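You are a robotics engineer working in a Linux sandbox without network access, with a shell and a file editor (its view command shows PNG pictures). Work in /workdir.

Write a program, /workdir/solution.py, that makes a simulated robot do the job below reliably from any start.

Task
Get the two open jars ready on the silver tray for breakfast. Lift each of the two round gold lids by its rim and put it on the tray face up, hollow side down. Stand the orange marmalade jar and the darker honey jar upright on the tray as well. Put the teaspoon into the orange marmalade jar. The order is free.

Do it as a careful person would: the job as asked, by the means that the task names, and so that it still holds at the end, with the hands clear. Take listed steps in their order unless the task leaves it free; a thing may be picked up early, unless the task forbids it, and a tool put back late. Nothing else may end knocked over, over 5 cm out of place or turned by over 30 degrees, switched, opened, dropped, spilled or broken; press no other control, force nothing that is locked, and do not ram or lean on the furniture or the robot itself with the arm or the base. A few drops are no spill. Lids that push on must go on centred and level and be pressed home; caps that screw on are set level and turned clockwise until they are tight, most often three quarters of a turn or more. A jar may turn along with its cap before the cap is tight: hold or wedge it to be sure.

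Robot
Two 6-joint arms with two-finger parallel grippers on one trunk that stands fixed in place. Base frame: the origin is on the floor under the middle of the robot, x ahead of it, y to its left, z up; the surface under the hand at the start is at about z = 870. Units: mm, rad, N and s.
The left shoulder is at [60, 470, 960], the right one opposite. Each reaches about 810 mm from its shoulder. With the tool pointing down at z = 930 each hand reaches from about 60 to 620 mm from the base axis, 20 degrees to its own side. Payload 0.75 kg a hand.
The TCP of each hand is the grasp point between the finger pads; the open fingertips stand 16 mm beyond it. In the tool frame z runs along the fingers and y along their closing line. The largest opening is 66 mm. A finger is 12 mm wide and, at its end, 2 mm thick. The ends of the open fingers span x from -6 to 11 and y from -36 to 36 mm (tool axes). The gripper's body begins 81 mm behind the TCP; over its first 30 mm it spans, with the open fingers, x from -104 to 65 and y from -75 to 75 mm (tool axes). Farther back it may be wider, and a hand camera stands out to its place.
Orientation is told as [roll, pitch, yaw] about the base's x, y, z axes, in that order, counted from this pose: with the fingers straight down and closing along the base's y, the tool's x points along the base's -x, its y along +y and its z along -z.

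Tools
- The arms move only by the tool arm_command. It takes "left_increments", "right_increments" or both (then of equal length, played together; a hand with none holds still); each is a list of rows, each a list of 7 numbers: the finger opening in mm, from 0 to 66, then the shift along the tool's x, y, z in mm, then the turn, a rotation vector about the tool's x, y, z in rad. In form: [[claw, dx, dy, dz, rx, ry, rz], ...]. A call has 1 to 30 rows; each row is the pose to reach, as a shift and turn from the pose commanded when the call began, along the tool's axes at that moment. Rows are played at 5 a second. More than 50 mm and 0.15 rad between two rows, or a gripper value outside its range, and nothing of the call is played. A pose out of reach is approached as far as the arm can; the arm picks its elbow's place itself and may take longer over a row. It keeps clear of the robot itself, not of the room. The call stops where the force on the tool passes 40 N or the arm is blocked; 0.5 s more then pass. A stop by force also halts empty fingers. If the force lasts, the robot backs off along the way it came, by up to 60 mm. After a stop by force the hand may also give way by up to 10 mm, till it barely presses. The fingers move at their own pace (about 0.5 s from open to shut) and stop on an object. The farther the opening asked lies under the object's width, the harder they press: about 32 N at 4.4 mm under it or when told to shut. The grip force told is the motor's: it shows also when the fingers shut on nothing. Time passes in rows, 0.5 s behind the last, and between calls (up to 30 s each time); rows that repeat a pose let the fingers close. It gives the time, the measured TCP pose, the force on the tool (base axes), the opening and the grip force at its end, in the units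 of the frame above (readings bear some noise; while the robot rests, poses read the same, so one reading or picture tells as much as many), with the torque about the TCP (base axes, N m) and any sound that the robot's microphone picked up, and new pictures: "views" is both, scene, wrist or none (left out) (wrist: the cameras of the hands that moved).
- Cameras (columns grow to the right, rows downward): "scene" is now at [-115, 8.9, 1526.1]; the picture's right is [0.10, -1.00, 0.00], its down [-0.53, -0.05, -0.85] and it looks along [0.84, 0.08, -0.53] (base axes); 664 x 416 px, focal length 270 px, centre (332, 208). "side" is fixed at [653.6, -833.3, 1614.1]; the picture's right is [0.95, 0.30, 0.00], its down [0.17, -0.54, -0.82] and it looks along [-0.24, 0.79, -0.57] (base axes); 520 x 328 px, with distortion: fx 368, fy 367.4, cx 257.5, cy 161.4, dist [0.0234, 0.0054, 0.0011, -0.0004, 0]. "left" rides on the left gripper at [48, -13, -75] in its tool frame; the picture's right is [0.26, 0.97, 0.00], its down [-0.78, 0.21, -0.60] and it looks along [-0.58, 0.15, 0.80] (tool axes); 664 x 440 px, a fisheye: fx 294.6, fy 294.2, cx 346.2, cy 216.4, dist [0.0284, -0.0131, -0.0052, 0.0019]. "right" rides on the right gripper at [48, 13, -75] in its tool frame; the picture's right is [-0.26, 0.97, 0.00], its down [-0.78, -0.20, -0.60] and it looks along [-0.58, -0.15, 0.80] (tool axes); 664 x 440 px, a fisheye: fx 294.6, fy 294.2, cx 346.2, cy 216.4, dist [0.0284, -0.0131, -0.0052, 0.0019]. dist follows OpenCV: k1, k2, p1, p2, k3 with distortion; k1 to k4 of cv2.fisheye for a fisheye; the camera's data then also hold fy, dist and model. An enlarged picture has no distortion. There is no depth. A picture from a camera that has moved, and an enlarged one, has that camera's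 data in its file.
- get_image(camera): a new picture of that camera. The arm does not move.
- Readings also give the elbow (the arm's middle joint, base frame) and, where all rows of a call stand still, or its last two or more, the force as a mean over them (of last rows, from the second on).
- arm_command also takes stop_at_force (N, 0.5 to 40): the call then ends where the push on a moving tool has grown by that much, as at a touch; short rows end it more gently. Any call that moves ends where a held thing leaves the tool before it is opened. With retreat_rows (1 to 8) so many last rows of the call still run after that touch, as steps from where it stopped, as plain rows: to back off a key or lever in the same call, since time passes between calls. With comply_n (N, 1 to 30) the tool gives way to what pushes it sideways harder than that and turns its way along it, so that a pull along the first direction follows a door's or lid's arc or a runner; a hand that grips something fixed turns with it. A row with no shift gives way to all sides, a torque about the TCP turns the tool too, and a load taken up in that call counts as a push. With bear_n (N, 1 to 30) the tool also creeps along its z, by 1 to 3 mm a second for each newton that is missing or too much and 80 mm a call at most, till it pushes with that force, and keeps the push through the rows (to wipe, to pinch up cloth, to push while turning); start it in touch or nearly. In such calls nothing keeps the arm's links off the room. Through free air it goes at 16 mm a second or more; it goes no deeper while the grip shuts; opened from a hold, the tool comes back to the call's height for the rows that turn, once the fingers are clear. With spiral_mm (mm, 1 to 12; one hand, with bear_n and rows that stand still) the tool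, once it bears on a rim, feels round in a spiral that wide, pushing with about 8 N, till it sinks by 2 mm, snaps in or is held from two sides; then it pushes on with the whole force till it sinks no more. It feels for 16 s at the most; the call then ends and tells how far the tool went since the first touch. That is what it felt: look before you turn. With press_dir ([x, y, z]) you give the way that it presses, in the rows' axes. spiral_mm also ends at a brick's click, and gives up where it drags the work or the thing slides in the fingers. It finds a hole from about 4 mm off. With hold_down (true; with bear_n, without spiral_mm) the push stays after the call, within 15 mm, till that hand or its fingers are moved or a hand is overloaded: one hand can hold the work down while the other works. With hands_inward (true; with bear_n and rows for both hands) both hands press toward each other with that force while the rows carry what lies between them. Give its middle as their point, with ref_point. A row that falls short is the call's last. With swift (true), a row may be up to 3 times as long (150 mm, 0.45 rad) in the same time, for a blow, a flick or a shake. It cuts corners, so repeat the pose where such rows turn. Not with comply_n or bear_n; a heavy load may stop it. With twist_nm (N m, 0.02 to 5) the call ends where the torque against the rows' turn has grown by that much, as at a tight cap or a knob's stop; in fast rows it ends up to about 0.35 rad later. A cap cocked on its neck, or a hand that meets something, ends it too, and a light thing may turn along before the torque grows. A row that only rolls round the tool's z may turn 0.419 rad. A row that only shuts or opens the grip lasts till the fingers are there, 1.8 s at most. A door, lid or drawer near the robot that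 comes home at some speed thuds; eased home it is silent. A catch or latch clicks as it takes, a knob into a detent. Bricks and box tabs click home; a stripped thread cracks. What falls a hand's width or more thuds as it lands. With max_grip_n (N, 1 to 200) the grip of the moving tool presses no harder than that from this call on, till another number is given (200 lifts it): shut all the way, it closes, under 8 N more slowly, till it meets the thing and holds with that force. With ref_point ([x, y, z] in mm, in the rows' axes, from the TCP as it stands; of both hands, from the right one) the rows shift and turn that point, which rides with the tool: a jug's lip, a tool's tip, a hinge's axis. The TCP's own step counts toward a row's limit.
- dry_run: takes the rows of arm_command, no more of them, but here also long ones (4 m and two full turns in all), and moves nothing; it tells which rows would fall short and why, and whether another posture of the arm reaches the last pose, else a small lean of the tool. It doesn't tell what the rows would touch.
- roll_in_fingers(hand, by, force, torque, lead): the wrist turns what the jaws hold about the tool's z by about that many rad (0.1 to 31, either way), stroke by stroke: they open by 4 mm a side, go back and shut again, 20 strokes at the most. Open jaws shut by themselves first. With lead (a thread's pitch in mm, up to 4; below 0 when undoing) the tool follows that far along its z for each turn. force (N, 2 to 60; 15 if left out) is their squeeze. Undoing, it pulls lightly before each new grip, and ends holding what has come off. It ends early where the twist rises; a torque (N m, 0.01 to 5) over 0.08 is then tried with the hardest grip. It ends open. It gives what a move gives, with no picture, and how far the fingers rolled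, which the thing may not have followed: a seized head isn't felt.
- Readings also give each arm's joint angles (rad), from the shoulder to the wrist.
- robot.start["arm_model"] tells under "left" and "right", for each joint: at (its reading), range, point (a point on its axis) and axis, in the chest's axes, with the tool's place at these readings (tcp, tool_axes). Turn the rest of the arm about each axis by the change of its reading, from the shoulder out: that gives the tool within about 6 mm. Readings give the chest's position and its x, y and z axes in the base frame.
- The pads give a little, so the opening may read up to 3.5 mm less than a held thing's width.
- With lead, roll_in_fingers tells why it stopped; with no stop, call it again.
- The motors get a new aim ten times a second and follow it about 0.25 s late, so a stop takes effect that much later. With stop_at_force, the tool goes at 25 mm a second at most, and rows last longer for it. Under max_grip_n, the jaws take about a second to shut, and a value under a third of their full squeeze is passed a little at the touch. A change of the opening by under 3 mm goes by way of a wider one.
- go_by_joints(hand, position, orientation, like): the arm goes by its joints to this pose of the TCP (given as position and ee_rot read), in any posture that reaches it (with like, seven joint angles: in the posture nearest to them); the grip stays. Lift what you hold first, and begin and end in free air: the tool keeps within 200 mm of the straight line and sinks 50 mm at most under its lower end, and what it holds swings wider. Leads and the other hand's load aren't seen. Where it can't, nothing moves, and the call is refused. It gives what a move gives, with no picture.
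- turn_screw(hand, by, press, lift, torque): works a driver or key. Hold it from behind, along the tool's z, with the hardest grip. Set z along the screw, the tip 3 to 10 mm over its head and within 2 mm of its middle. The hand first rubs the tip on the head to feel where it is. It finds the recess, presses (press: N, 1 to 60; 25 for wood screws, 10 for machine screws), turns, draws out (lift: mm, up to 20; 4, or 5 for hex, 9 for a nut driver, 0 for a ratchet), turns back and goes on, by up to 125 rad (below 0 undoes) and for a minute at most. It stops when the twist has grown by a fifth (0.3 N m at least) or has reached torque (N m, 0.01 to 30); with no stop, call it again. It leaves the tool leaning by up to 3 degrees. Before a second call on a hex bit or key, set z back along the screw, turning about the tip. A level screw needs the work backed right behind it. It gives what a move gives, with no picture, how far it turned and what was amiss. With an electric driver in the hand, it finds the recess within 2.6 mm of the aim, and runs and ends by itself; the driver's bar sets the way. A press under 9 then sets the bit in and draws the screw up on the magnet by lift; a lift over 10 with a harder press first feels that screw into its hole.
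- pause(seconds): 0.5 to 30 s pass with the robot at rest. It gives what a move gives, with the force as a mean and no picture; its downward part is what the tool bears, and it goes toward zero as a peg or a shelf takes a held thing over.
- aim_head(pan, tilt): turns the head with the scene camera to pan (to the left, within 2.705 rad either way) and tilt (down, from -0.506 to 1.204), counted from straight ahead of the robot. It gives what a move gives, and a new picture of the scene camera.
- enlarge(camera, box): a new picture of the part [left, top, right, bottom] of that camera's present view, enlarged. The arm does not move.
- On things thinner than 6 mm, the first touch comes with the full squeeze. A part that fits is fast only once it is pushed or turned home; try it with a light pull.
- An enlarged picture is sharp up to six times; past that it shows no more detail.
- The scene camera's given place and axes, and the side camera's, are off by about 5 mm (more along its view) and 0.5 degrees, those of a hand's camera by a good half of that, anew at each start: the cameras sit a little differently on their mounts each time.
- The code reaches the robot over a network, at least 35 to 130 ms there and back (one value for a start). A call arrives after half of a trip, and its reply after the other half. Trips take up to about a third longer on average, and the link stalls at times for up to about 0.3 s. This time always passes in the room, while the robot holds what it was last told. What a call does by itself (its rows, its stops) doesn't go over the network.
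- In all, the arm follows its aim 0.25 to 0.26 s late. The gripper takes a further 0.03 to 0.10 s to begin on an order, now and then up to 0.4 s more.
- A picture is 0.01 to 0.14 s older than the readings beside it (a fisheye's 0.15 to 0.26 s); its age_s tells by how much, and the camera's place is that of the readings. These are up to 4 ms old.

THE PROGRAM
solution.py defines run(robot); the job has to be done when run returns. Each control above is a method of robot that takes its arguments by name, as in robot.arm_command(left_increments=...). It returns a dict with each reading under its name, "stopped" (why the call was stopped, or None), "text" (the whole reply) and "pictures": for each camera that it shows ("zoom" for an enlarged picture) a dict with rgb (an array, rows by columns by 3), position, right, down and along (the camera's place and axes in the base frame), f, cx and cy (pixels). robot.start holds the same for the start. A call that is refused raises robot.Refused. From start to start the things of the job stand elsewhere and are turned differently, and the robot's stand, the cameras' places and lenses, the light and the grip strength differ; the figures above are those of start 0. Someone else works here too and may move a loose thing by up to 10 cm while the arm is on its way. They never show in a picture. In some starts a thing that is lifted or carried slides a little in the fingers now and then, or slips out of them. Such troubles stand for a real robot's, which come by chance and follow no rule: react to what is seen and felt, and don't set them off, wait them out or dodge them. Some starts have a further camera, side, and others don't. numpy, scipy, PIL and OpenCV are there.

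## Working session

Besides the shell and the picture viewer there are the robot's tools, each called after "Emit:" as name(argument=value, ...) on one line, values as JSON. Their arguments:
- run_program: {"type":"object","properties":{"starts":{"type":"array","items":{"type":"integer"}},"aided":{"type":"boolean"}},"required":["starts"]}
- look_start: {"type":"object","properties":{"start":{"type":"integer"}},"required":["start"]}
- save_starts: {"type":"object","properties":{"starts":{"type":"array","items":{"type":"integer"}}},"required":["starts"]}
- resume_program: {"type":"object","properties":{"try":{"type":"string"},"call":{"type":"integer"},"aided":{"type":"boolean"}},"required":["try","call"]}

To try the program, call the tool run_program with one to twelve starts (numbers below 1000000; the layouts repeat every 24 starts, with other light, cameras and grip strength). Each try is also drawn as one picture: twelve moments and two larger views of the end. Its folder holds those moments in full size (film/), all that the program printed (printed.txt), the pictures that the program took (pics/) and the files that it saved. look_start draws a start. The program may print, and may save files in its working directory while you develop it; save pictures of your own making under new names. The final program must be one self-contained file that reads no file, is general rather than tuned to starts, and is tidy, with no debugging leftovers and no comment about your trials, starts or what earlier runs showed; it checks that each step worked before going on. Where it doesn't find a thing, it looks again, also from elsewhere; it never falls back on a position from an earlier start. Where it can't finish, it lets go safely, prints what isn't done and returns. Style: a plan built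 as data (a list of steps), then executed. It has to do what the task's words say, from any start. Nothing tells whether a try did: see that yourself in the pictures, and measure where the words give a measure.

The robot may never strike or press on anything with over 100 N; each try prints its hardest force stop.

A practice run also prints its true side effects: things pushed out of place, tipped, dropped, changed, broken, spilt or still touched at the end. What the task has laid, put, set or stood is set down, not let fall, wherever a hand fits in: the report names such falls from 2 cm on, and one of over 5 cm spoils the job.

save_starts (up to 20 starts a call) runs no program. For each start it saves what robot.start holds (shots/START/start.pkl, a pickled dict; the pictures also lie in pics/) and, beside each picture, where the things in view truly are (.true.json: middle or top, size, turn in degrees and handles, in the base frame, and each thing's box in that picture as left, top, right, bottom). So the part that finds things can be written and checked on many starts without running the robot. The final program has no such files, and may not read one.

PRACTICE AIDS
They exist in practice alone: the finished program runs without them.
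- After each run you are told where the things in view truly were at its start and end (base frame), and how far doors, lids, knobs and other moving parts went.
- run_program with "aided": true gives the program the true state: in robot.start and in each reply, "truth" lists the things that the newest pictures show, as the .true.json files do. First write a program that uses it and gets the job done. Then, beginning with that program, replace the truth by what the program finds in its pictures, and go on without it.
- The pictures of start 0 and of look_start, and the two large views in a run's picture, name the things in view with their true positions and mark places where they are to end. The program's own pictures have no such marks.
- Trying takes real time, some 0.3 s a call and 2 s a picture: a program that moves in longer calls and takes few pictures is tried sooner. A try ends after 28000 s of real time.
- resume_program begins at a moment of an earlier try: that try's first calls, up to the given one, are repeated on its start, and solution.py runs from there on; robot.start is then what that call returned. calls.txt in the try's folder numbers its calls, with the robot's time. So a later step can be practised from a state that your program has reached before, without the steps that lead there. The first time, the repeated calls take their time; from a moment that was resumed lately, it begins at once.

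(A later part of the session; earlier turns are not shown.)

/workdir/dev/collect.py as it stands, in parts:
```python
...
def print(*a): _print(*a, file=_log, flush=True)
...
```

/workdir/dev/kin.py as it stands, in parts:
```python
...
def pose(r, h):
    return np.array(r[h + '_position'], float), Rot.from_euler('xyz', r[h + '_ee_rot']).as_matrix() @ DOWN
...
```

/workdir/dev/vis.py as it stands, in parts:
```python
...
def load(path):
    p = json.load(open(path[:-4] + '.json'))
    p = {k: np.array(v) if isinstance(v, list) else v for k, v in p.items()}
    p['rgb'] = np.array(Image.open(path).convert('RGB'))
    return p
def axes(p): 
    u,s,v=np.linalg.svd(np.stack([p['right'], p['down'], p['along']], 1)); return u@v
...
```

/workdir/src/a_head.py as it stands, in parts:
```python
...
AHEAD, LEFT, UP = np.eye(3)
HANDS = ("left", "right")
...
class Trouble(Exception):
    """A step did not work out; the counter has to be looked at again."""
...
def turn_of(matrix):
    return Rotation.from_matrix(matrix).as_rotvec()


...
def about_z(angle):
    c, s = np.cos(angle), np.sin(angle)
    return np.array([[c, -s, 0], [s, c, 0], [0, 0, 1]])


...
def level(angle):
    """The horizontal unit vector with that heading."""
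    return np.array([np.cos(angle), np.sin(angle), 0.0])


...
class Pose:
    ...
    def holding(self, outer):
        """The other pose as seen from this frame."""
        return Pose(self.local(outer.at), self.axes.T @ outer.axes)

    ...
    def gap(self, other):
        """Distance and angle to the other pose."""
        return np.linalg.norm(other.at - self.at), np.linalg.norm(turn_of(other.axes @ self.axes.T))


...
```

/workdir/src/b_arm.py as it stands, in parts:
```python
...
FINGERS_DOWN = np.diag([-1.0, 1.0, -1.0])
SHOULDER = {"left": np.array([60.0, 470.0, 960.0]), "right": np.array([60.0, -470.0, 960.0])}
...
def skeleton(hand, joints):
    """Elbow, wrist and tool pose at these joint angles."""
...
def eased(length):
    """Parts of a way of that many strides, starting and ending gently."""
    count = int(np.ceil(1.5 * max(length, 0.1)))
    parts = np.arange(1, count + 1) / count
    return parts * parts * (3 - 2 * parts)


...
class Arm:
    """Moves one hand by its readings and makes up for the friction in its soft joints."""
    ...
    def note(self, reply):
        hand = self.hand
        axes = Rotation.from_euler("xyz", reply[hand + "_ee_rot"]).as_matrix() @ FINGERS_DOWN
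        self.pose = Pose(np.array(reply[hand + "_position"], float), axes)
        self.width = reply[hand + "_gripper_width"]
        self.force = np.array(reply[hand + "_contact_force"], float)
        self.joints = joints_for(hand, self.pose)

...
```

```bash
cd /workdir && cat runs/008_start0/log.txt; python - <<'E'
import pickle
s=pickle.load(open('shots/0/start.pkl','rb'))
print(s.keys())
import pprint
pprint.pprint(s['arm_model'],width=200)
print(s['text'])
E
```

```text
  3     8 scene cup [863. 151.] mar [712. 365.][10.  6.] hon [ 660. -280.][-0.  3.] fir [ 469. -161.][-1.  3.] sec [473. 360.][3. 4.] tra [554.  98.][-6.  2.] tea [364. 290.][4. 4.] 0.96 /0.93 0.63 /0.83 0.51 /0.95 0.94 /1.00 0.93 /1.00 0.63 0.62
  3     8 STEP first lid right 35 0.0 [522.  18. 870.]
  6    18  sight first lid sup 1.00 vis 1.00 cov 0.95 at [ 470.8 -167.4  866.9] moved [ 1.5 -6.3 -3.1] tilt [ 0.8 -0.2] mount 1.00 true [470.0, -164.0] foot [870.0, 884.0] tilt 0 yaw -180.0
  9    21  sight first lid sup 0.96 vis 1.00 cov 0.99 at [ 471.5 -167.7  867.9] moved [ 0.7 -0.3  1. ] tilt [ 1.1 -0.5] mount 1.00 true [470.0, -164.0] foot [870.0, 884.0] tilt 0 yaw -180.0
 15    26  sight first lid sup 0.92 vis 1.00 cov 0.99 at [ 472.3 -167.9  868.5] moved [ 0.8 -0.2  0.6] tilt [ 1.  -0.4] mount 1.00 true [470.0, -164.0] foot [870.0, 884.0] tilt 0 yaw -180.0
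 16    28   grasp err [ 0.3 -0.8  3. ] deg [-0.3 -0.4  0.2] w 66.4 F [-11.5  -7.5   2. ] q [0.63, 0.31, 1.88, 0.0, 0.36, 0.01]
 17    29   gripped err [ 1.5 -1.8  3.6] deg [-0.3 -0.6 -0.1] w 58.4 F [-11.9  -9.8   0.8] q [0.63, 0.31, 1.88, 0.01, 0.35, 0.01]
 19    32   lifted err [ 0.8 -0.7  0. ] deg [-0.4  0.1  0.3] w 58.4 F [-1.8 -1.3 -8.7] q [0.63, 0.25, 1.83, 0.01, 0.47, -0.0]
 20    32   look lifted true [473.0, -165.0] foot [907.0, 922.0] tilt 1 yaw 180.0
 21    37   carried err [-0.9  0.6  0.6] deg [-0.4  0.  -0.1] w 58.4 F [-19.7 -22.4  -3.9] q [0.8, 0.77, 0.93, 0.02, 0.84, 0.0]
 22    37   look carried true [524.0, 14.0] foot [908.0, 923.0] tilt 1 yaw -171.0
 28    44   down err [ 1.1 -0.5  2.8] deg [-0.4 -0.7 -0.1] w 58.4 F [-5.  -3.9  6.4] q [0.8, 0.8, 0.99, 0.01, 0.73, 0.0]
 30    45   look down true [526.0, 14.0] foot [874.0, 889.0] tilt 1 yaw -171.0
 31    47   open err [-0.5 -1.   2. ] deg [-0.6 -0.2 -0.1] w 66.1 F [ -8.6 -10.2  -2.9] q [0.8, 0.8, 0.99, 0.02, 0.74, 0.0]
 34    50   look left true [526.0, 15.0] foot [874.0, 888.0] tilt 0 yaw -171.0
 36    58 STEP honey jar right 65 0.0 [602. -14. 870.]
 40    66  sight honey jar sup 0.71 vis 0.66 cov 0.40 at [ 660.4 -293.2  865.6] moved [  0.8 -13.3  -4.4] tilt [-1.   0.5] mount 1.00 true [660.0, -283.0] foot [870.0, 966.0] tilt 0 yaw -17.0
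 46    71  sight honey jar sup 0.66 vis 0.66 cov 0.30 at [ 662.9 -290.8  865.6] moved [ 2.4  2.4 -0. ] tilt [-1.6  0.2] mount 1.00 true [660.0, -283.0] foot [870.0, 966.0] tilt 0 yaw -17.0
 51    76  sight honey jar sup 0.77 vis 0.68 cov 0.20 at [ 664.6 -289.9  866.9] moved [1.8 0.9 1.3] tilt [-2.6  0.6] mount 1.00 true [660.0, -283.0] foot [870.0, 966.0] tilt 0 yaw -17.0
 55    79  sight honey jar sup 0.76 vis 0.66 cov 0.22 at [ 664.4 -290.7  867.2] moved [-0.3 -0.7  0.3] tilt [-2.3  0.7] mount 1.00 true [660.0, -283.0] foot [870.0, 966.0] tilt 0 yaw -17.0
 56    82   grasp err [-0.3 -1.1 -0.5] deg [-0.3  0.1 -0. ] w 66.1 F [-16.8  -5.7   0.6] q [0.29, 0.46, 1.7, 0.0, -0.19, -0.02]
 57    83   gripped err [ 1.9 -0.7  2.9] deg [-0.1 -0.5 -0.2] w 54.2 F [-5.5 -1.8  4.8] q [0.29, 0.46, 1.69, 0.01, -0.19, -0.01]
 59    86   lifted err [ 0.2 -0.9  1.4] deg [ 0.2  0.1 -0.3] w 53.4 F [  0.    0.4 -15.3] q [0.29, 0.4, 1.65, 0.01, -0.09, -0.01]
 60    86   look lifted true [662.0, -286.0] foot [905.0, 1004.0] tilt 2 yaw -19.0
 65    95   carried err [-17.9  -8.8 -28.6] deg [ 0.   4.1 -1.1] w 52.0 F [ -9.8 -10.3   3. ] q [0.67, 0.62, 1.33, 0.01, 0.08, -0.01]
 66    95   look carried true [591.0, -39.0] foot [874.0, 971.0] tilt 1 yaw -2.0
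 72   103   down err [-14.3  -6.6   5.7] deg [ 0.3  0.1 -0.2] w 51.8 F [-11.7  -8.9  20.2] q [0.67, 0.63, 1.36, -0.0, -0.03, -0.01]
 74   104   look down true [585.0, -47.0] foot [874.0, 970.0] tilt 0 yaw -3.0
 75   106   open err [-32.2 -11.4  -6.6] deg [ 0.1  2.7 -0.7] w 66.5 F [1.1 3.  4.3] q [0.67, 0.59, 1.45, -0.0, -0.03, -0.02]
 86   118   look left true [579.0, -44.0] foot [874.0, 970.0] tilt 0 yaw 4.0
 96   133 STEP second lid left 25 0.0 [538. 178. 870.]
100   139  sight second lid sup 0.98 vis 1.00 cov 0.97 at [465.4 359.3 866.7] moved [-7.8 -0.8 -3.3] tilt [ 1.6 -1.8] mount 1.00 true [470.0, 356.0] foot [870.0, 884.0] tilt 0 yaw -180.0
106   145  sight second lid sup 0.94 vis 1.00 cov 0.97 at [466.  356.9 866. ] moved [ 0.6 -2.4 -0.8] tilt [ 2.5 -2.1] mount 1.00 true [470.0, 356.0] foot [870.0, 884.0] tilt 0 yaw -180.0
112   150  sight second lid sup 0.92 vis 1.00 cov 0.98 at [467.8 356.3 866.4] moved [ 1.7 -0.5  0.5] tilt [ 2.4 -2.3] mount 1.00 true [470.0, 356.0] foot [870.0, 884.0] tilt 0 yaw -180.0
118   155  sight second lid sup 0.91 vis 1.00 cov 0.98 at [468.2 356.3 866.8] moved [ 0.4 -0.   0.4] tilt [ 2.3 -2.3] mount 1.00 true [470.0, 356.0] foot [870.0, 884.0] tilt 0 yaw -180.0
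124   160  sight second lid sup 0.91 vis 1.00 cov 0.99 at [467.7 356.3 866.7] moved [-0.5 -0.  -0. ] tilt [ 2.5 -2.1] mount 1.00 true [470.0, 356.0] foot [870.0, 884.0] tilt 0 yaw -180.0
125   162   grasp err [-0.3 -2.9  0.1] deg [-0.8  0.  -0.2] w 65.8 F [-7.9  1.8  3. ] q [-0.27, 0.14, 2.07, 0.02, 0.54, 0.08]
126   163   gripped err [-0.  -3.2 -0.2] deg [-0.7  0.1 -0.3] w 59.6 F [-11.    2.2   0.1] q [-0.27, 0.14, 2.07, 0.01, 0.54, 0.08]
128   166   lifted err [-0.1 -1.   0.4] deg [-0.7  0.1 -0.2] w 59.6 F [ 1.9 -0.2 -6.9] q [-0.27, 0.07, 2.01, 0.03, 0.67, 0.08]
129   166   look lifted true [469.0, 351.0] foot [906.0, 921.0] tilt 1 yaw 179.0
130   171   carried err [ 0.5 -1.3 -0.4] deg [-0.3 -0.1 -0.1] w 59.6 F [-15.3  11.   -1.7] q [-0.56, 0.48, 1.4, 0.02, 0.87, 0.08]
131   171   look carried true [532.0, 166.0] foot [907.0, 922.0] tilt 1 yaw 163.0
133   175   down err [ 2.4 -0.9  1.7] deg [-0.1 -1.1 -0.1] w 59.6 F [ 4.8 -3.5 13.1] q [-0.56, 0.52, 1.46, 0.02, 0.75, 0.08]
135   176   look down true [534.0, 166.0] foot [874.0, 889.0] tilt 0 yaw 163.0
136   178   open err [ 2.4 -2.   1.9] deg [-0.3 -1.1  0. ] w 66.0 F [-1.8  2.8 -2.3] q [-0.56, 0.52, 1.46, 0.02, 0.75, 0.07]
139   181   look left true [534.0, 165.0] foot [874.0, 888.0] tilt 0 yaw 163.0
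141   187 STEP marmalade jar left 45 0.0 [602.  98. 870.]
146   195  sight marmalade jar sup 0.92 vis 0.85 cov 0.80 at [696.7 359.1 859.8] moved [-15.   -6.1 -10.2] tilt [ 1.7 -2.3] mount 1.00 true [702.0, 359.0] foot [870.0, 973.0] tilt 0 yaw 30.0
148   197  sight marmalade jar sup 0.78 vis 1.00 cov 0.81 at [696.8 358.  859.8] moved [ 0.  -1.1  0.1] tilt [ 1.  -2.4] mount 1.00 true [702.0, 359.0] foot [870.0, 973.0] tilt 0 yaw 30.0
152   201  sight marmalade jar sup 0.76 vis 0.91 cov 0.79 at [698.8 357.4 860.9] moved [ 2.  -0.7  1.1] tilt [ 1.5 -2.4] mount 1.00 true [702.0, 359.0] foot [870.0, 973.0] tilt 0 yaw 30.0
158   206  sight marmalade jar sup 0.70 vis 0.84 cov 0.78 at [699.4 358.1 862.4] moved [0.7 0.7 1.5] tilt [ 1.5 -2.5] mount 1.00 true [702.0, 359.0] foot [870.0, 973.0] tilt 0 yaw 30.0
164   211  sight marmalade jar sup 0.67 vis 0.85 cov 0.77 at [699.2 358.1 861.5] moved [-0.2 -0.  -0.9] tilt [ 1.4 -2.4] mount 1.00 true [702.0, 359.0] foot [870.0, 973.0] tilt 0 yaw 30.0
165   214   grasp err [-1.2 -0.4 -2.2] deg [-0.5  0.5 -0. ] w 66.0 F [-21.    4.5  -1.2] q [-0.18, 0.59, 1.21, 0.01, 0.58, 0.05]
166   215   gripped err [ 0.8 -0.   1.6] deg [-0.4  0.1 -0.2] w 56.0 F [-10.2   2.6   3.2] q [-0.18, 0.59, 1.2, 0.01, 0.59, 0.06]
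168   218   lifted err [ 1.2 -1.5  0.3] deg [-0.4 -0.1  0. ] w 53.4 F [  5.   -1.5 -12.5] q [-0.18, 0.57, 1.11, 0.01, 0.69, 0.05]
169   218   look lifted true [714.0, 353.0] foot [903.0, 1010.0] tilt 2 yaw 20.0
172   227   carried err [-0.5 -1.1  0.2] deg [-0.3 -0.2 -0.2] w 53.4 F [ 25.  -19.6  -2.9] q [-0.62, 0.57, 1.11, 0.02, 0.7, 0.05]
173   227   look carried true [598.0, 78.0] foot [905.0, 1012.0] tilt 2 yaw -6.0
176   232   down err [ 0.5 -0.8  4.4] deg [-0.4 -0.9 -0. ] w 52.8 F [-4.4  2.8  3.8] q [-0.62, 0.59, 1.19, 0.02, 0.58, 0.05]
178   232   look down true [598.0, 79.0] foot [874.0, 977.0] tilt 0 yaw -5.0
179   234   open err [ 1.  -1.2  6.9] deg [-0.5 -1.1 -0.1] w 65.9 F [-3.1  1.4 -6.8] q [-0.62, 0.59, 1.19, 0.02, 0.59, 0.05]
183   239   look left true [598.0, 79.0] foot [874.0, 977.0] tilt 0 yaw -5.0
185   245 STEP teaspoon left 8 0.0 None
190   256  spoon 0.79 [354.5 294.  864. ] moved [-10.   4.  -6.] yaw -114.0 true [361.0, 286.0] foot [870.0, 884.0] tilt 0 yaw -111.0
192   258  spoon 0.61 [354.5 285.  862. ] moved [ 0. -9. -2.] yaw -112.3 true [361.0, 286.0] foot [870.0, 884.0] tilt 0 yaw -111.0
197   265 STOPPED stopped in row 9 (left hand): the force on the tool passed its limit at 47 N (the readings are from after the stop); the commanded pose is now the measured one
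197   265 Traceback (most recent call last):
  File "solution.py", line 1154, in run
    try: _run(_Spy(robot))
         ~~~~^^^^^^^^^^^^^
  File "solution.py", line 1082, in run
    (dip if step.name == SPOON else move)(hand, step, scene)
    ~~~~~~~~~~~~~~~~~~~~~~~~~~~~~~~~~~~~~^^^^^^^^^^^^^^^^^^^
  File "solution.py", line 1027, in dip
    hand.touch_down(handle_pose(step, spoon), 20)
    ~~~~~~~~~~~~~~~^^^^^^^^^^^^^^^^^^^^^^^^^^^^^^
  File "solution.py", line 270, in touch_down
    self.follow(straight(self.hand, self.pose, goal, 4.0), learn=False)
    ~~~~~~~~~~~^^^^^^^^^^^^^^^^^^^^^^^^^^^^^^^^^^^^^^^^^^^^^^^^^^^^^^^^
  File "solution.py", line 235, in follow
    self.play(aims + aims[-1:])
    ~~~~~~~~~^^^^^^^^^^^^^^^^^^
  File "solution.py", line 220, in play
    raise Trouble(f"the {self.hand} arm was stopped: {reply['stopped']}")
<run_path>.Trouble: the left arm was stopped: stopped in row 9 (left hand): the force on the tool passed its limit at 47 N (the readings are from after the stop); the commanded pose is now the measured one

dict_keys(['stopped', 'text', 't', 'left_position', 'left_ee_rot', 'left_contact_force', 'left_torque', 'left_gripper_width', 'left_grip_force', 'left_joint angles', 'left_elbow', 'right_position', 'right_ee_rot', 'right_contact_force', 'right_torque', 'right_gripper_width', 'right_grip_force', 'right_joint angles', 'right_elbow', 'chest position', 'chest axes', 'head pan, tilt', 'pictures', 'arm_model'])
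{'left': {'at': [0.86359, 0.10891, 0.0, 1.09362, 0.00052, 1.95058, 0.86289],
          'axis': [[0.0, 0.0, -1.0], [0.7602, 0.6497, 0.0], [0.0, 0.0, 0.0], [0.7602, 0.6497, 0.0], [-0.6061, 0.7092, -0.3601], [0.7603, 0.6496, -0.0004], [0.0078, -0.0085, 0.9999]],
          'point': [[60.0, 470.0, -48.0], [60.0, 470.0, 0.0], [60.0, 470.0, 0.0], [119.6, 400.2, 291.8], [240.9, 258.4, 363.8], [301.5, 187.5, 399.8], [300.7, 188.4, 295.0]],
          'range': [[-3.05433, 3.05433], [-1.81514, 1.22173], [0.0, 0.0], [0.03491, 3.10669], [-3.05433, 3.05433], [-1.8326, 2.19911], [-3.05433, 3.05433]],
          'slides': [False, False, False, False, False, False, False],
          'tcp': [300.0, 189.2, 200.0],
          'tool_axes': [[-1.0, 0.0, 0.007], [0.0001, 1.0, 0.0085], [-0.007, 0.0085, -0.9999]]},
 'right': {'at': [0.00017, -0.33493, 0.0, 1.58441, 0.00105, 1.90014, -0.00244],
           'axis': [[0.0, 0.0, 1.0], [-0.0002, 1.0, 0.0], [0.0, 0.0, 0.0], [-0.0002, 1.0, 0.0], [0.9489, 0.0002, 0.3157], [-0.0005, 1.0, 0.0011], [-0.0081, 0.0011, -1.0]],
           'point': [[60.0, -470.0, -48.1], [60.0, -470.0, 0.0], [60.0, -470.0, 0.0], [17.7, -470.0, 302.9], [207.4, -470.0, 366.0], [302.3, -470.0, 397.6], [301.5, -469.8, 292.9]],
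           'range': [[-3.05433, 3.05433], [-1.81514, 1.22173], [0.0, 0.0], [0.03491, 3.10669], [-3.05433, 3.05433], [-1.8326, 2.19911], [-3.05433, 3.05433]],
           'slides': [False, False, False, False, False, False, False],
           'tcp': [300.8, -469.7, 197.9],
           'tool_axes': [[-1.0, -0.0021, 0.0073], [-0.0021, 1.0, 0.0011], [-0.0073, 0.0011, -1.0]]}}
t: 0.0
left_position: [299.8, 189.1, 1159.9]
left_ee_rot: [0.009, 0.007, 0.0]
left_contact_force: [-0.6, 0.8, -0.4]
left_torque: [-0.07, -0.01, 0.01]
left_gripper_width: 65.8
left_grip_force: 0.1
left_joint angles: [0.864, 0.108, 0.0, 1.094, 0.0, 1.951, 0.862]
left_elbow: [119.3, 399.5, 1251.4]
right_position: [300.9, -469.6, 1158.0]
right_ee_rot: [0.002, 0.007, 0.001]
right_contact_force: [0.0, 0.0, 0.5]
right_torque: [0.01, 0.04, 0.0]
right_gripper_width: 66.4
right_grip_force: 0.0
right_joint angles: [0.0, -0.335, 0.0, 1.585, 0.002, 1.901, -0.002]
right_elbow: [19.6, -471.1, 1262.7]
chest position: [-0.2, 0.1, 960.0]
chest axes: [[1.0, 0.0, 0.0], [0.0, 1.0, 0.0], [0.0, 0.0, 1.0]]
head pan, tilt: [0.096, 0.564]
```

```bash
cd /workdir && cat > dev/sysid.py <<'E'
import pickle
def run(robot):
    out=[]; rng=np.random.default_rng(1)
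    for hand in HANDS:
        arm=Arm(robot,hand); sg=-1 if hand=='left' else 1
        q=np.array([0.0,-0.2,1.55,0,1.6,0]); P=skeleton(hand,q)[2]
        r=robot.go_by_joints(hand=hand,position=P.at.tolist(),orientation=Rotation.from_matrix(P.axes@FINGERS_DOWN).as_euler('xyz').tolist())
        if hand=='left': print(r['text'])
        arm.note(r); arm.aim=P
        def rec(tag,r,q,q0): out.append(dict(hand=hand,tag=tag,q=q.copy(),q0=q0.copy(),m=arm.joints.copy(),raw=np.array(r[hand+'_joint angles']),F=np.array(r[hand+'_contact_force']),T=np.array(r[hand+'_torque']),pose=(arm.pose.at,arm.pose.axes),t=r['t']))
        rec('sync',r,q,q)
        def go(q1,tag,n=None,still=1):
            nonlocal q
            L=max(np.abs(q1-q).max()/0.08, skeleton(hand,q)[2].gap(skeleton(hand,q1)[2])[0]/25,skeleton(hand,q)[2].gap(skeleton(hand,q1)[2])[1]/.09)
            parts=list(eased(L) if n is None else np.arange(1,n+1)/n)+[1]*still
            aims=[skeleton(hand,q+p*(q1-q))[2] for p in parts]
            for k in range(0,len(aims),30):
                steps=[arm.aim.holding(a) for a in aims[k:k+30]]
                r=robot.arm_command(**{hand+'_increments':[[66.,*map(float,s.at),*map(float,turn_of(s.axes))] for s in steps]})
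                arm.aim=aims[k:k+30][-1]; arm.note(r)
                if r['stopped']: print(hand,tag,r['stopped']); raise Trouble()
            rec(tag,r,q1,q); q=q1
        try:
            for k in range(26):
                while True:
                    q1=np.array([sg*rng.uniform(-.1,.7),rng.uniform(-.2,.75),rng.uniform(.75,2),0,0,rng.uniform(-.1,.1)])
                    q1[4]=np.pi-rng.uniform(0,1.35)-q1[1]-q1[2]
                    P=skeleton(hand,q1)[2]
                    if 1075<P.at[2]<1200 and 330<P.at[0]<740 and np.abs(q1-q)[[0,1,2,4]].min()>.09: break
                d=np.sign(q1-q)*[1,1,1,0,1,1]
                go(q1,'big')
                if k%4==0:
                    for s in (.002,.002,.005,.01): go(q+s*d,'more',1)
                if k%4==2:
                    for s in (.01,)*6: go(q-s*d,'back',1)
            go(np.array([-sg*.5,-0.2,1.55,0,1.6,0]),'big')
        except Trouble: pass
    pickle.dump(out,open('id.pkl','wb'))
E
cat src/a_head.py src/b_arm.py dev/sysid.py > solution.py
```

```text
(no output)
```

Emit:
run_program(starts=[0,1,2], aided=true)

```text
start 0: the program ran to its end; ended at 349 s after 187 calls; force stops 0; side effects: none; picture: runs/010_start0/film.png
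truly, at the start (base frame, mm): lid middle [470.0, 356.0, 877.0], turned -180.0 degrees; baking tray middle [560.0, 96.0, 879.0], turned -90.0 degrees; lid middle [470.0, -164.0, 877.0], turned -180.0 degrees; honey jar middle [660.0, -283.0, 918.0], turned -17.0 degrees; orange marmalade jar middle [702.0, 359.0, 921.0], turned 30.0 degrees; teaspoon middle [361.0, 286.0, 877.0], turned -111.0 degrees; hob power key middle [399.0, -775.0, 874.0], slid to -0.0 (shut 0.0, open 2.0)
truly, at the end (base frame, mm): lid middle [470.0, 356.0, 877.0], turned -180.0 degrees; baking tray middle [560.0, 96.0, 879.0], turned -90.0 degrees; lid middle [470.0, -164.0, 877.0], turned -180.0 degrees; honey jar middle [660.0, -283.0, 918.0], turned -17.0 degrees; orange marmalade jar middle [702.0, 359.0, 921.0], turned 30.0 degrees; teaspoon middle [361.0, 286.0, 877.0], turned -111.0 degrees; hob power key middle [399.0, -775.0, 874.0], slid to -0.0 (shut 0.0, open 2.0); hob minus key middle [399.0, -815.0, 874.0], slid to -0.0 (shut 0.0, open 2.0); hob plus key middle [399.0, -855.0, 874.0], slid to -0.0 (shut 0.0, open 2.0)
truly, parts that move: hob power key slides from 0 (shut) to 2 (open) mm: -0 at the start, -0 to -0 on the way, -0 at the end; hob minus key slides from 0 (shut) to 2 (open) mm: -0 at the start, -0 to -0 on the way, -0 at the end; hob plus key slides from 0 (shut) to 2 (open) mm: -0 at the start, -0 to -0 on the way, -0 at the end; hob one zone key slides from 0 (shut) to 2 (open) mm: -0 at the start, -0 to -0 on the way, -0 at the end; hob two zone key slides from 0 (shut) to 2 (open) mm: -0 at the start, -0 to -0 on the way, -0 at the end; hob three zone key slides from 0 (shut) to 2 (open) mm: -0 at the start, -0 to -0 on the way, -0 at the end
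t: 1.7
left_position: [393.9, 468.9, 1126.7]
left_ee_rot: [0.0, -0.159, 0.003]
left_contact_force: [13.8, -0.6, 9.3]
left_torque: [0.1, 0.29, 0.03]
left_gripper_width: 65.8
left_grip_force: 0.1
left_joint angles: [0.003, -0.169, 0.0, 1.546, -0.002, 1.607, 0.007]
left_elbow: [67.9, 472.2, 1265.5]
right_position: [300.8, -469.6, 1158.0]
right_ee_rot: [0.002, 0.007, 0.001]
right_contact_force: [-0.6, 0.1, -1.2]
right_torque: [-0.03, -0.26, -0.04]
right_gripper_width: 66.4
right_grip_force: 0.1
right_joint angles: [0.0, -0.335, 0.0, 1.585, 0.002, 1.901, -0.002]
right_elbow: [19.6, -471.1, 1262.7]
chest position: [-0.2, 0.1, 960.0]
chest axes: [[1.0, 0.0, 0.0], [0.0, 1.0, 0.0], [0.0, 0.0, 1.0]]
head pan, tilt: [0.096, 0.564]

start 1: the program ran to its end; ended at 359 s after 187 calls; force stops 0; side effects: none; picture: runs/010_start1/film.png
truly, at the start (base frame, mm): lid middle [470.0, 274.0, 877.0], turned -180.0 degrees; baking tray middle [560.0, 14.0, 879.0], turned -90.0 degrees; lid middle [470.0, -246.0, 877.0], turned -180.0 degrees; honey jar middle [619.0, -357.0, 918.0], turned 115.0 degrees; orange marmalade jar middle [709.0, 302.0, 921.0], turned -144.0 degrees; teaspoon middle [325.0, 20.0, 877.0], turned -54.0 degrees
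truly, at the end (base frame, mm): lid middle [470.0, 274.0, 877.0], turned -180.0 degrees; baking tray middle [560.0, 14.0, 879.0], turned -90.0 degrees; lid middle [470.0, -246.0, 877.0], turned -180.0 degrees; honey jar middle [619.0, -357.0, 918.0], turned 115.0 degrees; orange marmalade jar middle [709.0, 302.0, 921.0], turned -144.0 degrees; teaspoon middle [325.0, 20.0, 877.0], turned -54.0 degrees; hob power key middle [399.0, -775.0, 874.0], slid to -0.0 (shut 0.0, open 2.0); hob minus key middle [399.0, -815.0, 874.0], slid to -0.0 (shut 0.0, open 2.0)
truly, parts that move: hob power key slides from 0 (shut) to 2 (open) mm: -0 at the start, -0 to -0 on the way, -0 at the end; hob minus key slides from 0 (shut) to 2 (open) mm: -0 at the start, -0 to -0 on the way, -0 at the end; hob two zone key slides from 0 (shut) to 2 (open) mm: -0 at the start, -0 to -0 on the way, -0 at the end; hob three zone key slides from 0 (shut) to 2 (open) mm: -0 at the start, -0 to -0 on the way, -0 at the end
t: 2.0
left_position: [394.3, 468.0, 1127.2]
left_ee_rot: [0.0, -0.16, 0.0]
left_contact_force: [13.5, -0.6, 8.5]
left_torque: [-0.02, 0.35, 0.02]
left_gripper_width: 66.1
left_grip_force: 0.0
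left_joint angles: [0.007, -0.169, 0.0, 1.545, 0.0, 1.607, 0.005]
left_elbow: [66.3, 469.6, 1266.7]
right_position: [273.6, -95.8, 1158.8]
right_ee_rot: [-0.01, 0.007, 0.0]
right_contact_force: [-6.6, -10.4, -11.5]
right_torque: [0.23, -0.21, -0.06]
right_gripper_width: 66.2
right_grip_force: 0.1
right_joint angles: [1.051, 0.396, 0.0, 0.67, 0.002, 2.087, 1.051]
right_elbow: [145.6, -322.0, 1215.5]
chest position: [0.0, 0.1, 960.0]
chest axes: [[1.0, 0.0001, 0.0], [-0.0001, 1.0, 0.0], [0.0, 0.0, 1.0]]
head pan, tilt: [0.038, 0.675]

start 2: the program ran to its end; ended at 358 s after 187 calls; force stops 0; side effects: none; picture: runs/010_start2/film.png
truly, at the start (base frame, mm): lid middle [470.0, 164.0, 877.0], turned 180.0 degrees; baking tray middle [596.0, -141.0, 879.0], turned -3.0 degrees; lid middle [470.0, -356.0, 877.0], turned 180.0 degrees; honey jar middle [666.0, -478.0, 918.0], turned -40.0 degrees; orange marmalade jar middle [724.0, 230.0, 921.0], turned -118.0 degrees; teaspoon middle [316.0, 86.0, 877.0], turned 72.0 degrees
truly, at the end (base frame, mm): lid middle [470.0, 164.0, 877.0], turned 180.0 degrees; baking tray middle [596.0, -141.0, 879.0], turned -3.0 degrees; lid middle [470.0, -356.0, 877.0], turned 180.0 degrees; honey jar middle [666.0, -478.0, 918.0], turned -40.0 degrees; orange marmalade jar middle [724.0, 230.0, 921.0], turned -118.0 degrees; teaspoon middle [316.0, 86.0, 877.0], turned 72.0 degrees; hob power key middle [399.0, -925.0, 874.0], slid to -0.0 (shut 0.0, open 2.0); hob minus key middle [399.0, -965.0, 874.0], slid to -0.0 (shut 0.0, open 2.0)
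truly, parts that move: hob power key slides from 0 (shut) to 2 (open) mm: -0 at the start, -0 to -0 on the way, -0 at the end; hob minus key slides from 0 (shut) to 2 (open) mm: -0 at the start, -0 to -0 on the way, -0 at the end
t: 1.1
left_position: [386.2, 470.1, 1131.3]
left_ee_rot: [-0.002, -0.173, 0.0]
left_contact_force: [-10.7, 0.5, -7.5]
left_torque: [-0.08, 0.41, -0.05]
left_gripper_width: 66.1
left_grip_force: 0.0
left_joint angles: [-0.002, -0.201, 0.0, 1.562, 0.002, 1.607, -0.002]
left_elbow: [57.2, 471.3, 1265.3]
right_position: [263.5, -121.6, 1159.1]
right_ee_rot: [-0.01, 0.005, 0.002]
right_contact_force: [1.1, 3.1, 2.5]
right_torque: [-0.12, -0.06, -0.07]
right_gripper_width: 66.1
right_grip_force: 0.0
right_joint angles: [1.042, 0.253, 0.0, 0.895, 0.0, 2.007, 1.04]
right_elbow: [127.9, -357.9, 1234.5]
chest position: [-0.0, -0.0, 959.8]
chest axes: [[1.0, 0.0, 0.0], [0.0, 1.0, 0.0], [0.0, 0.0, 1.0]]
head pan, tilt: [0.056, 0.714]
```

```bash
cd /workdir && cat > dev/id1.py <<'E'
exec(open('/workdir/dev/common.py').read())
np.set_printoptions(precision=3,suppress=True,linewidth=200)
def torques(hand,m,F,T):
    e,w,P=skeleton(hand,m); ax=about_z(m[0])@LEFT; S=SHOULDER[hand]
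    f=lambda a,p:(np.cross(P.at-p,F)/1000+T)@a
    return np.array([f(UP,S),f(ax,S),f(ax,e),f(ax,w),f(P.axes[:,2],w)])
def radii(hand,m):
    e,w,P=skeleton(hand,m); S=SHOULDER[hand]; u=level(m[0])
    return np.array([(e-S)@u,(w-e)@u,(P.at-w)@u])/1000
if __name__=='__main__':
  for run in sorted(glob.glob('/workdir/runs/010*')):
    D=pickle.load(open(run+'/id.pkl','rb'))
    for hand in HANDS:
        R=[d for d in D if d['hand']==hand and d['tag']=='big']
        lag=np.array([d['m']-d['q'] for d in R])*1000; way=np.array([np.sign(d['q']-d['q0']) for d in R])
        tau=np.array([torques(hand,d['m'],d['F'],d['T']) for d in R]); rad=np.array([radii(hand,d['m']) for d in R])
        print(run[-6:],hand,'side',lag[:,3].mean().round(1),lag[:,3].std().round(1))
        for j,k in ((0,0),(1,1),(2,2),(4,3),(5,4)):
            A=np.c_[lag[:,j]/1000,np.ones(len(R))]; kp=np.linalg.lstsq(A,tau[:,k],rcond=None)[0]
            s='  j%d kp %6.1f off %5.2f res %.2f'%(j+1,kp[0],kp[1],np.std(tau[:,k]-A@kp))
            G={0:0*rad[:,0],1:rad@[1,.6,.2],2:rad@[0,1,.33],4:rad[:,2],5:0*rad[:,0]}[j]
            for sg in (1,-1):
                i=way[:,j]==sg; A=np.c_[np.ones(i.sum()),G[i]]; c=np.linalg.lstsq(A,lag[i,j],rcond=None)[0]
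                s+=' | %+d: %6.1f %6.1f*G res %.1f'%(sg,*c,np.std(lag[i,j]-A@c))
            print(s)
E
python dev/id1.py
```

```text
start0 left side 1.0 2.6
  j1 kp  105.8 off -0.14 res 0.36 | +1:   -1.8    0.0*G res 1.6 | -1:    3.5    0.0*G res 1.2
  j2 kp  -10.1 off  1.17 res 1.35 | +1:    0.4   14.1*G res 3.7 | -1:    7.0  102.9*G res 1.8
  j3 kp  361.9 off -2.06 res 3.43 | +1:    7.0  -19.6*G res 3.7 | -1:   30.0  -53.9*G res 6.3
  j5 kp   38.6 off  0.21 res 3.00 | +1:   -5.5   25.4*G res 4.8 | -1:    6.7   11.4*G res 5.5
  j6 kp    4.8 off  0.00 res 0.05 | +1:   -0.9    0.0*G res 2.3 | -1:    1.5    0.0*G res 2.2
start0 right side -1.0 2.7
  j1 kp  102.7 off  0.09 res 0.39 | +1:   -3.6    0.0*G res 2.0 | -1:    2.2    0.0*G res 1.5
  j2 kp  -21.1 off  0.73 res 2.02 | +1:    0.4   16.4*G res 3.0 | -1:   -3.1  141.2*G res 2.1
  j3 kp  463.1 off -2.54 res 3.14 | +1:   21.4  -67.4*G res 4.1 | -1:   -3.0   49.2*G res 4.8
  j5 kp  125.8 off -0.18 res 3.15 | +1:   -4.5   36.9*G res 4.4 | -1:   -0.2   43.6*G res 4.2
  j6 kp    6.1 off -0.00 res 0.04 | +1:   -1.7    0.0*G res 3.1 | -1:    0.1    0.0*G res 1.9
start1 left side 1.4 2.5
  j1 kp  114.0 off  0.00 res 0.27 | +1:   -2.5    0.0*G res 1.4 | -1:    3.1    0.0*G res 1.7
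  j2 kp  -13.1 off  1.38 res 1.27 | +1:   -7.2   44.8*G res 2.7 | -1:    9.1   92.1*G res 2.5
  j3 kp  497.7 off -1.98 res 2.76 | +1:   -0.6    3.1*G res 2.6 | -1:   26.8  -51.5*G res 4.7
  j5 kp   57.2 off  0.31 res 2.80 | +1:   -5.0   28.3*G res 3.2 | -1:    8.8    1.2*G res 3.9
  j6 kp    5.4 off  0.00 res 0.05 | +1:   -0.3    0.0*G res 1.5 | -1:    0.9    0.0*G res 2.8
start1 right side -0.0 3.0
  j1 kp  115.9 off  0.04 res 0.57 | +1:   -2.7    0.0*G res 1.5 | -1:    2.8    0.0*G res 1.7
  j2 kp  -22.8 off  0.67 res 1.76 | +1:  -14.8   55.3*G res 2.1 | -1:   10.9   86.4*G res 2.2
  j3 kp  431.6 off -2.99 res 2.13 | +1:   25.8  -81.4*G res 3.2 | -1:   35.2  -56.0*G res 4.9
  j5 kp  -26.9 off  0.15 res 3.06 | +1:   -8.9   50.6*G res 3.7 | -1:   -7.4  100.3*G res 4.8
  j6 kp    0.4 off -0.00 res 0.05 | +1:   -1.9    0.0*G res 2.1 | -1:    0.7    0.0*G res 2.3
start2 left side 0.9 2.6
  j1 kp   79.2 off -0.19 res 0.34 | +1:   -0.5    0.0*G res 1.6 | -1:    2.6    0.0*G res 1.4
  j2 kp   -2.9 off  1.10 res 1.47 | +1:    0.4   13.6*G res 1.9 | -1:   10.5   91.6*G res 1.6
  j3 kp  519.2 off -2.77 res 2.74 | +1:   -6.3   21.5*G res 2.9 | -1:  -37.8  151.4*G res 3.0
  j5 kp   43.3 off  0.31 res 2.98 | +1:   -4.9   17.9*G res 3.4 | -1:   10.4  -15.8*G res 4.4
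  j6 kp    3.2 off -0.01 res 0.04 | +1:    0.3    0.0*G res 2.5 | -1:    1.5    0.0*G res 2.3
start2 right side 0.8 2.0
  j1 kp  129.3 off -0.19 res 0.45 | +1:   -1.6    0.0*G res 1.2 | -1:    1.9    0.0*G res 1.1
  j2 kp   -6.7 off  0.46 res 1.78 | +1:   -9.6   42.8*G res 1.4 | -1:    7.8   99.0*G res 1.8
  j3 kp  519.5 off -2.93 res 2.11 | +1:   17.4  -53.7*G res 3.0 | -1:   18.5  -17.2*G res 3.5
  j5 kp   57.0 off -0.06 res 2.80 | +1:   -4.4    8.2*G res 3.2 | -1:    1.7   40.2*G res 4.5
  j6 kp    6.8 off  0.02 res 0.04 | +1:   -2.0    0.0*G res 2.0 | -1:   -0.4    0.0*G res 2.2
```

```bash
cd /workdir && cat > dev/id2.py <<'E'
exec(open('/workdir/dev/common.py').read())
D=pickle.load(open('/workdir/runs/010_start1/id.pkl','rb'))
f=lambda v:' '.join('%5d'%round(x*1000) for x in v)
p=None
for d in [d for d in D if d['hand']=='right'][:62]:
    print(d['tag'].ljust(5),'q',f(d['q']),'| dq',f(d['q']-d['q0']),'| moved',f(d['m']-(p if p is not None else d['m'])),'| lag',f(d['m']-d['q']),'|',f(d['raw'][4:5]),'| F',np.linalg.norm(d['F']).round()); p=d['m']
E
python dev/id2.py
```

```text
sync  q     0  -200  1550     0  1600     0 | dq     0     0     0     0     0     0 | moved     0     0     0     0     0     0 | lag     4    30    -6     1     7     3 |    -2 | F 18.0
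big   q   513    22  1880     0   -84   -44 | dq   513   222   330     0 -1684   -44 | moved   507   194   335    -2 -1678   -50 | lag    -2     2    -1    -1    14    -3 |     0 | F 6.0
more  q   515    24  1882     0   -86   -46 | dq     2     2     2     0    -2    -2 | moved     0     1     2    -1    -8     2 | lag    -3     2    -1    -2     8     1 |     2 | F 8.0
more  q   517    26  1884     0   -88   -48 | dq     2     2     2     0    -2    -2 | moved     3     3     3     5    -6     3 | lag    -2     3     0     3     4     6 |    26 | F 8.0
more  q   522    31  1889     0   -93   -53 | dq     5     5     5     0    -5    -5 | moved     7     7     3     2    -3   -12 | lag     0     5    -2     5     6    -1 |    45 | F 8.0
more  q   532    41  1899     0  -103   -63 | dq    10    10    10     0   -10   -10 | moved     7     8     5    -7    -6   -11 | lag    -3     3    -7    -1    10    -2 |     0 | F 6.0
big   q   432   -56  1696     0   771    16 | dq  -100   -98  -203     0   874    79 | moved   -94   -71  -178     1   861    79 | lag     3    29    18    -1    -2    -2 |     0 | F 10.0
big   q   299   354  1418     0    92   -96 | dq  -134   411  -278     0  -679  -112 | moved  -130   389  -287     5  -661  -110 | lag     6     7     9     4    16     0 |   -40 | F 19.0
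back  q   309   344  1428     0   102   -86 | dq    10   -10    10     0    10    10 | moved     2    -1     0    -6    -1    12 | lag    -2    17     0    -2     4     2 |    33 | F 6.0
back  q   319   334  1438     0   112   -76 | dq    10   -10    10     0    10    10 | moved     9     0     6     1     4     7 | lag    -3    26    -5     0    -1    -1 |    10 | F 11.0
back  q   329   324  1448     0   122   -66 | dq    10   -10    10     0    10    10 | moved    10     0     9     0    13     6 | lag    -3    36    -6     0     2    -5 |   -14 | F 16.0
back  q   339   314  1458     0   132   -56 | dq    10   -10    10     0    10    10 | moved     9    -1    11     0    11    11 | lag    -3    45    -5     0     3    -4 |    -3 | F 21.0
back  q   349   304  1468     0   142   -46 | dq    10   -10    10     0    10    10 | moved    11   -12    16     3     6    14 | lag    -2    43     1     3    -1     0 |   -23 | F 17.0
back  q   359   294  1478     0   152   -36 | dq    10   -10    10     0    10    10 | moved     9   -10     8    -3     6     9 | lag    -3    43    -1     0    -4    -1 |     2 | F 21.0
big   q   -97   427   957     0   534   -68 | dq  -455   133  -521     0   382   -32 | moved  -453    95  -503    -4   389   -27 | lag     0     5    17    -4     2     4 |     9 | F 27.0
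big   q   352  -171  1717     0  1195    44 | dq   448  -599   760     0   661   113 | moved   447  -573   737     6   658   110 | lag    -1    30    -6     2    -1     2 |     0 | F 16.0
more  q   354  -173  1719     0  1197    46 | dq     2    -2     2     0     2     2 | moved    -1    -6     8    -2     0     0 | lag    -4    26     0     0    -3    -1 |     0 | F 17.0
more  q   356  -175  1721     0  1199    48 | dq     2    -2     2     0     2     2 | moved     5    -2     0     0    11     4 | lag    -2    27    -2     0     6     2 |     0 | F 7.0
more  q   361  -180  1726     0  1204    53 | dq     5    -5     5     0     5     5 | moved     4    -3     5    -1    -2     4 | lag    -2    29    -2     0    -1     1 |     0 | F 15.0
more  q   371  -190  1736     0  1214    63 | dq    10   -10    10     0    10    10 | moved    11   -10     9     1     6    10 | lag    -1    29    -2     1    -5     1 |     0 | F 16.0
big   q   -42   425   933     0   630   -55 | dq  -413   616  -802     0  -584  -118 | moved  -411   590  -780    -6  -574  -119 | lag     1     4    20    -5     6     1 |     9 | F 26.0
big   q   686    95  1677     0   317    85 | dq   728  -331   744     0  -313   140 | moved   726  -297   724     8  -311   135 | lag    -1    38     0     3     8    -4 |    -7 | F 19.0
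back  q   676   105  1667     0   327    75 | dq   -10    10   -10     0    10   -10 | moved    -7    -1     1    -4     0    -8 | lag     2    27    11    -1    -2    -3 |     5 | F 5.0
back  q   666   115  1657     0   337    65 | dq   -10    10   -10     0    10   -10 | moved    -7    -1    -2     2     8    -9 | lag     5    16    20     1    -4    -2 |    -7 | F 13.0
back  q   656   125  1647     0   347    55 | dq   -10    10   -10     0    10   -10 | moved   -11     0   -15    -2    13    -4 | lag     3     7    15    -1    -1     4 |     2 | F 18.0
back  q   646   135  1637     0   357    45 | dq   -10    10   -10     0    10   -10 | moved    -9     7    -4     2     4    -9 | lag     4     3    20     1    -7     5 |    -3 | F 18.0
back  q   636   145  1627     0   367    35 | dq   -10    10   -10     0    10   -10 | moved   -10    12   -18     2    19   -14 | lag     4     5    13     3     2     1 |    -5 | F 16.0
back  q   626   155  1617     0   377    25 | dq   -10    10   -10     0    10   -10 | moved    -9     7    -3     1     3    -8 | lag     5     2    19     4    -5     2 |   -14 | F 18.0
big   q   155   333  1023     0  1726    83 | dq  -471   178  -593     0  1348    58 | moved  -474   184  -604    -7  1353    56 | lag     2     7     9    -2    -1     0 |     2 | F 20.0
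big   q   253   477  1153     0   223   -56 | dq    98   144   130     0 -1502  -139 | moved    93   145   117     4 -1485  -140 | lag    -3     8    -4     2    17     0 |   -10 | F 5.0
more  q   255   479  1155     0   221   -58 | dq     2     2     2     0    -2    -2 | moved     1     5    -2    -4    -4    -4 | lag    -4    12    -7    -2    14    -3 |     2 | F 8.0
more  q   257   481  1157     0   219   -60 | dq     2     2     2     0    -2    -2 | moved     3     1     0     4    -1    -1 | lag    -3    10    -9     2    15    -2 |    -2 | F 7.0
more  q   262   486  1162     0   214   -65 | dq     5     5     5     0    -5    -5 | moved     6     3     9    -1    -6    -1 | lag    -3     8    -5     1    14     2 |    -5 | F 9.0
more  q   272   496  1172     0   204   -75 | dq    10    10    10     0   -10   -10 | moved    11     8    14     0   -15   -13 | lag    -2     6    -1     1     9    -1 |     2 | F 10.0
big   q   -39  -145  1728     0  1137    55 | dq  -311  -641   556     0   933   130 | moved  -306  -614   556    -2   919   125 | lag     3    33    -1    -1    -5    -6 |     0 | F 16.0
big   q   136   253  1064     0  1391    87 | dq   175   397  -665     0   254    31 | moved   170   365  -644     2   253    36 | lag    -2     1    20     1    -6    -2 |    -2 | F 25.0
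back  q   126   243  1074     0  1381    77 | dq   -10   -10    10     0   -10   -10 | moved    -4     1    -3     4     2    -5 | lag     4    12     7     5     7     3 |    -3 | F 12.0
back  q   116   233  1084     0  1371    67 | dq   -10   -10    10     0   -10   -10 | moved   -10     1    -2    -4    -6    -9 | lag     4    23    -4     1    11     3 |    -2 | F 12.0
back  q   106   223  1094     0  1361    57 | dq   -10   -10    10     0   -10   -10 | moved   -12    -2     9     0   -11   -12 | lag     2    31    -6     2    10     2 |     0 | F 21.0
back  q    96   213  1104     0  1351    47 | dq   -10   -10    10     0   -10   -10 | moved   -10    -1    12    -3   -11    -9 | lag     2    40    -4    -1     9     2 |     0 | F 27.0
back  q    86   203  1114     0  1341    37 | dq   -10   -10    10     0   -10   -10 | moved    -9   -13    15     2   -13   -12 | lag     3    37     1     1     6     1 |     2 | F 26.0
back  q    76   193  1124     0  1331    27 | dq   -10   -10    10     0   -10   -10 | moved   -12    -5     3    -7    -7    -9 | lag     1    42    -6    -6     8     1 |     3 | F 26.0
big   q   382  -122  1482     0  1126   -91 | dq   306  -315   359     0  -206  -117 | moved   300  -321   356     2  -202  -116 | lag    -5    36    -9    -3    12     2 |     2 | F 20.0
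big   q   148   323  1069     0  1580    38 | dq  -234   445  -413     0   454   129 | moved  -226   410  -383     1   433   124 | lag     3     1    20    -3    -9    -3 |     2 | F 25.0
more  q   146   325  1067     0  1582    40 | dq    -2     2    -2     0     2     2 | moved    -2    10   -15     3    14     0 | lag     3     9     8     0     4    -5 |     0 | F 8.0
more  q   144   327  1065     0  1584    42 | dq    -2     2    -2     0     2     2 | moved     0    -1     2     0    -3     0 | lag     5     5    12     1    -1    -6 |     0 | F 6.0
more  q   139   332  1060     0  1589    47 | dq    -5     5    -5     0     5     5 | moved    -4     8    -6     5     5     7 | lag     6     8    11     6    -1    -5 |    -2 | F 26.0
more  q   129   342  1050     0  1599    57 | dq   -10    10   -10     0    10    10 | moved   -14     6    -6    -9     7    12 | lag     2     4    15    -3    -5    -2 |     2 | F 25.0
big   q   663   -68  1788     0   118    47 | dq   534  -410   737     0 -1480   -11 | moved   527  -380   722     1 -1469    -8 | lag    -5    34    -1    -1     7     0 |    26 | F 18.0
big   q   355   170  1382     0  1058    40 | dq  -308   239  -406     0   940    -7 | moved  -298   206  -386     4   925    -7 | lag     5     2    19     3    -7     0 |    -3 | F 20.0
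back  q   365   160  1392     0  1048    50 | dq    10   -10    10     0   -10    10 | moved     5     1    -1     1     1     7 | lag     0    13     7     4     4    -4 |    -3 | F 16.0
back  q   375   150  1402     0  1038    60 | dq    10   -10    10     0   -10    10 | moved     7     0     0    -2    -2    10 | lag    -2    23    -2     2    12    -4 |    -2 | F 3.0
back  q   385   140  1412     0  1028    70 | dq    10   -10    10     0   -10    10 | moved     9     0     1     0    -6    10 | lag    -4    33   -11     2    16    -4 |    -2 | F 13.0
back  q   395   130  1422     0  1018    80 | dq    10   -10    10     0   -10    10 | moved     9    -5    20    -2   -20    12 | lag    -5    38    -2     1     6    -2 |     0 | F 21.0
back  q   405   120  1432     0  1008    90 | dq    10   -10    10     0   -10    10 | moved    10    -7     5     0    -6    11 | lag    -5    41    -6     1    11    -1 |    -2 | F 21.0
back  q   415   110  1442     0   998   100 | dq    10   -10    10     0   -10    10 | moved    10   -13    15    -1   -16     3 | lag    -4    39    -2     0     4    -9 |     0 | F 21.0
big   q    11   409  1163     0   425   -58 | dq  -404   299  -278     0  -573  -158 | moved  -400   271  -269    -5  -561  -150 | lag     0    11     8    -5    15    -1 |    10 | F 21.0
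big   q   294    18  1316     0  1341   -66 | dq   283  -391   153     0   916    -8 | moved   282  -369   148     9   898    -9 | lag    -2    33     3     4    -2    -2 |    -2 | F 14.0
more  q   296    16  1318     0  1343   -68 | dq     2    -2     2     0     2    -2 | moved    -1    -3     1    -2     2    -2 | lag    -4    32     2     2    -2    -2 |    -2 | F 20.0
more  q   298    14  1320     0  1345   -70 | dq     2    -2     2     0     2    -2 | moved     1    -1     1    -3     7     1 | lag    -5    33     1    -1     3     0 |    -2 | F 7.0
more  q   303     9  1325     0  1350   -75 | dq     5    -5     5     0     5    -5 | moved     5    -5     5    -1    -1    -5 | lag    -5    33     2    -2    -2     0 |     0 | F 22.0
more  q   313    -1  1335     0  1360   -85 | dq    10   -10    10     0    10   -10 | moved    13    -6     3     5    10    -7 | lag    -2    37    -5     4    -3     3 |    -2 | F 19.0
```

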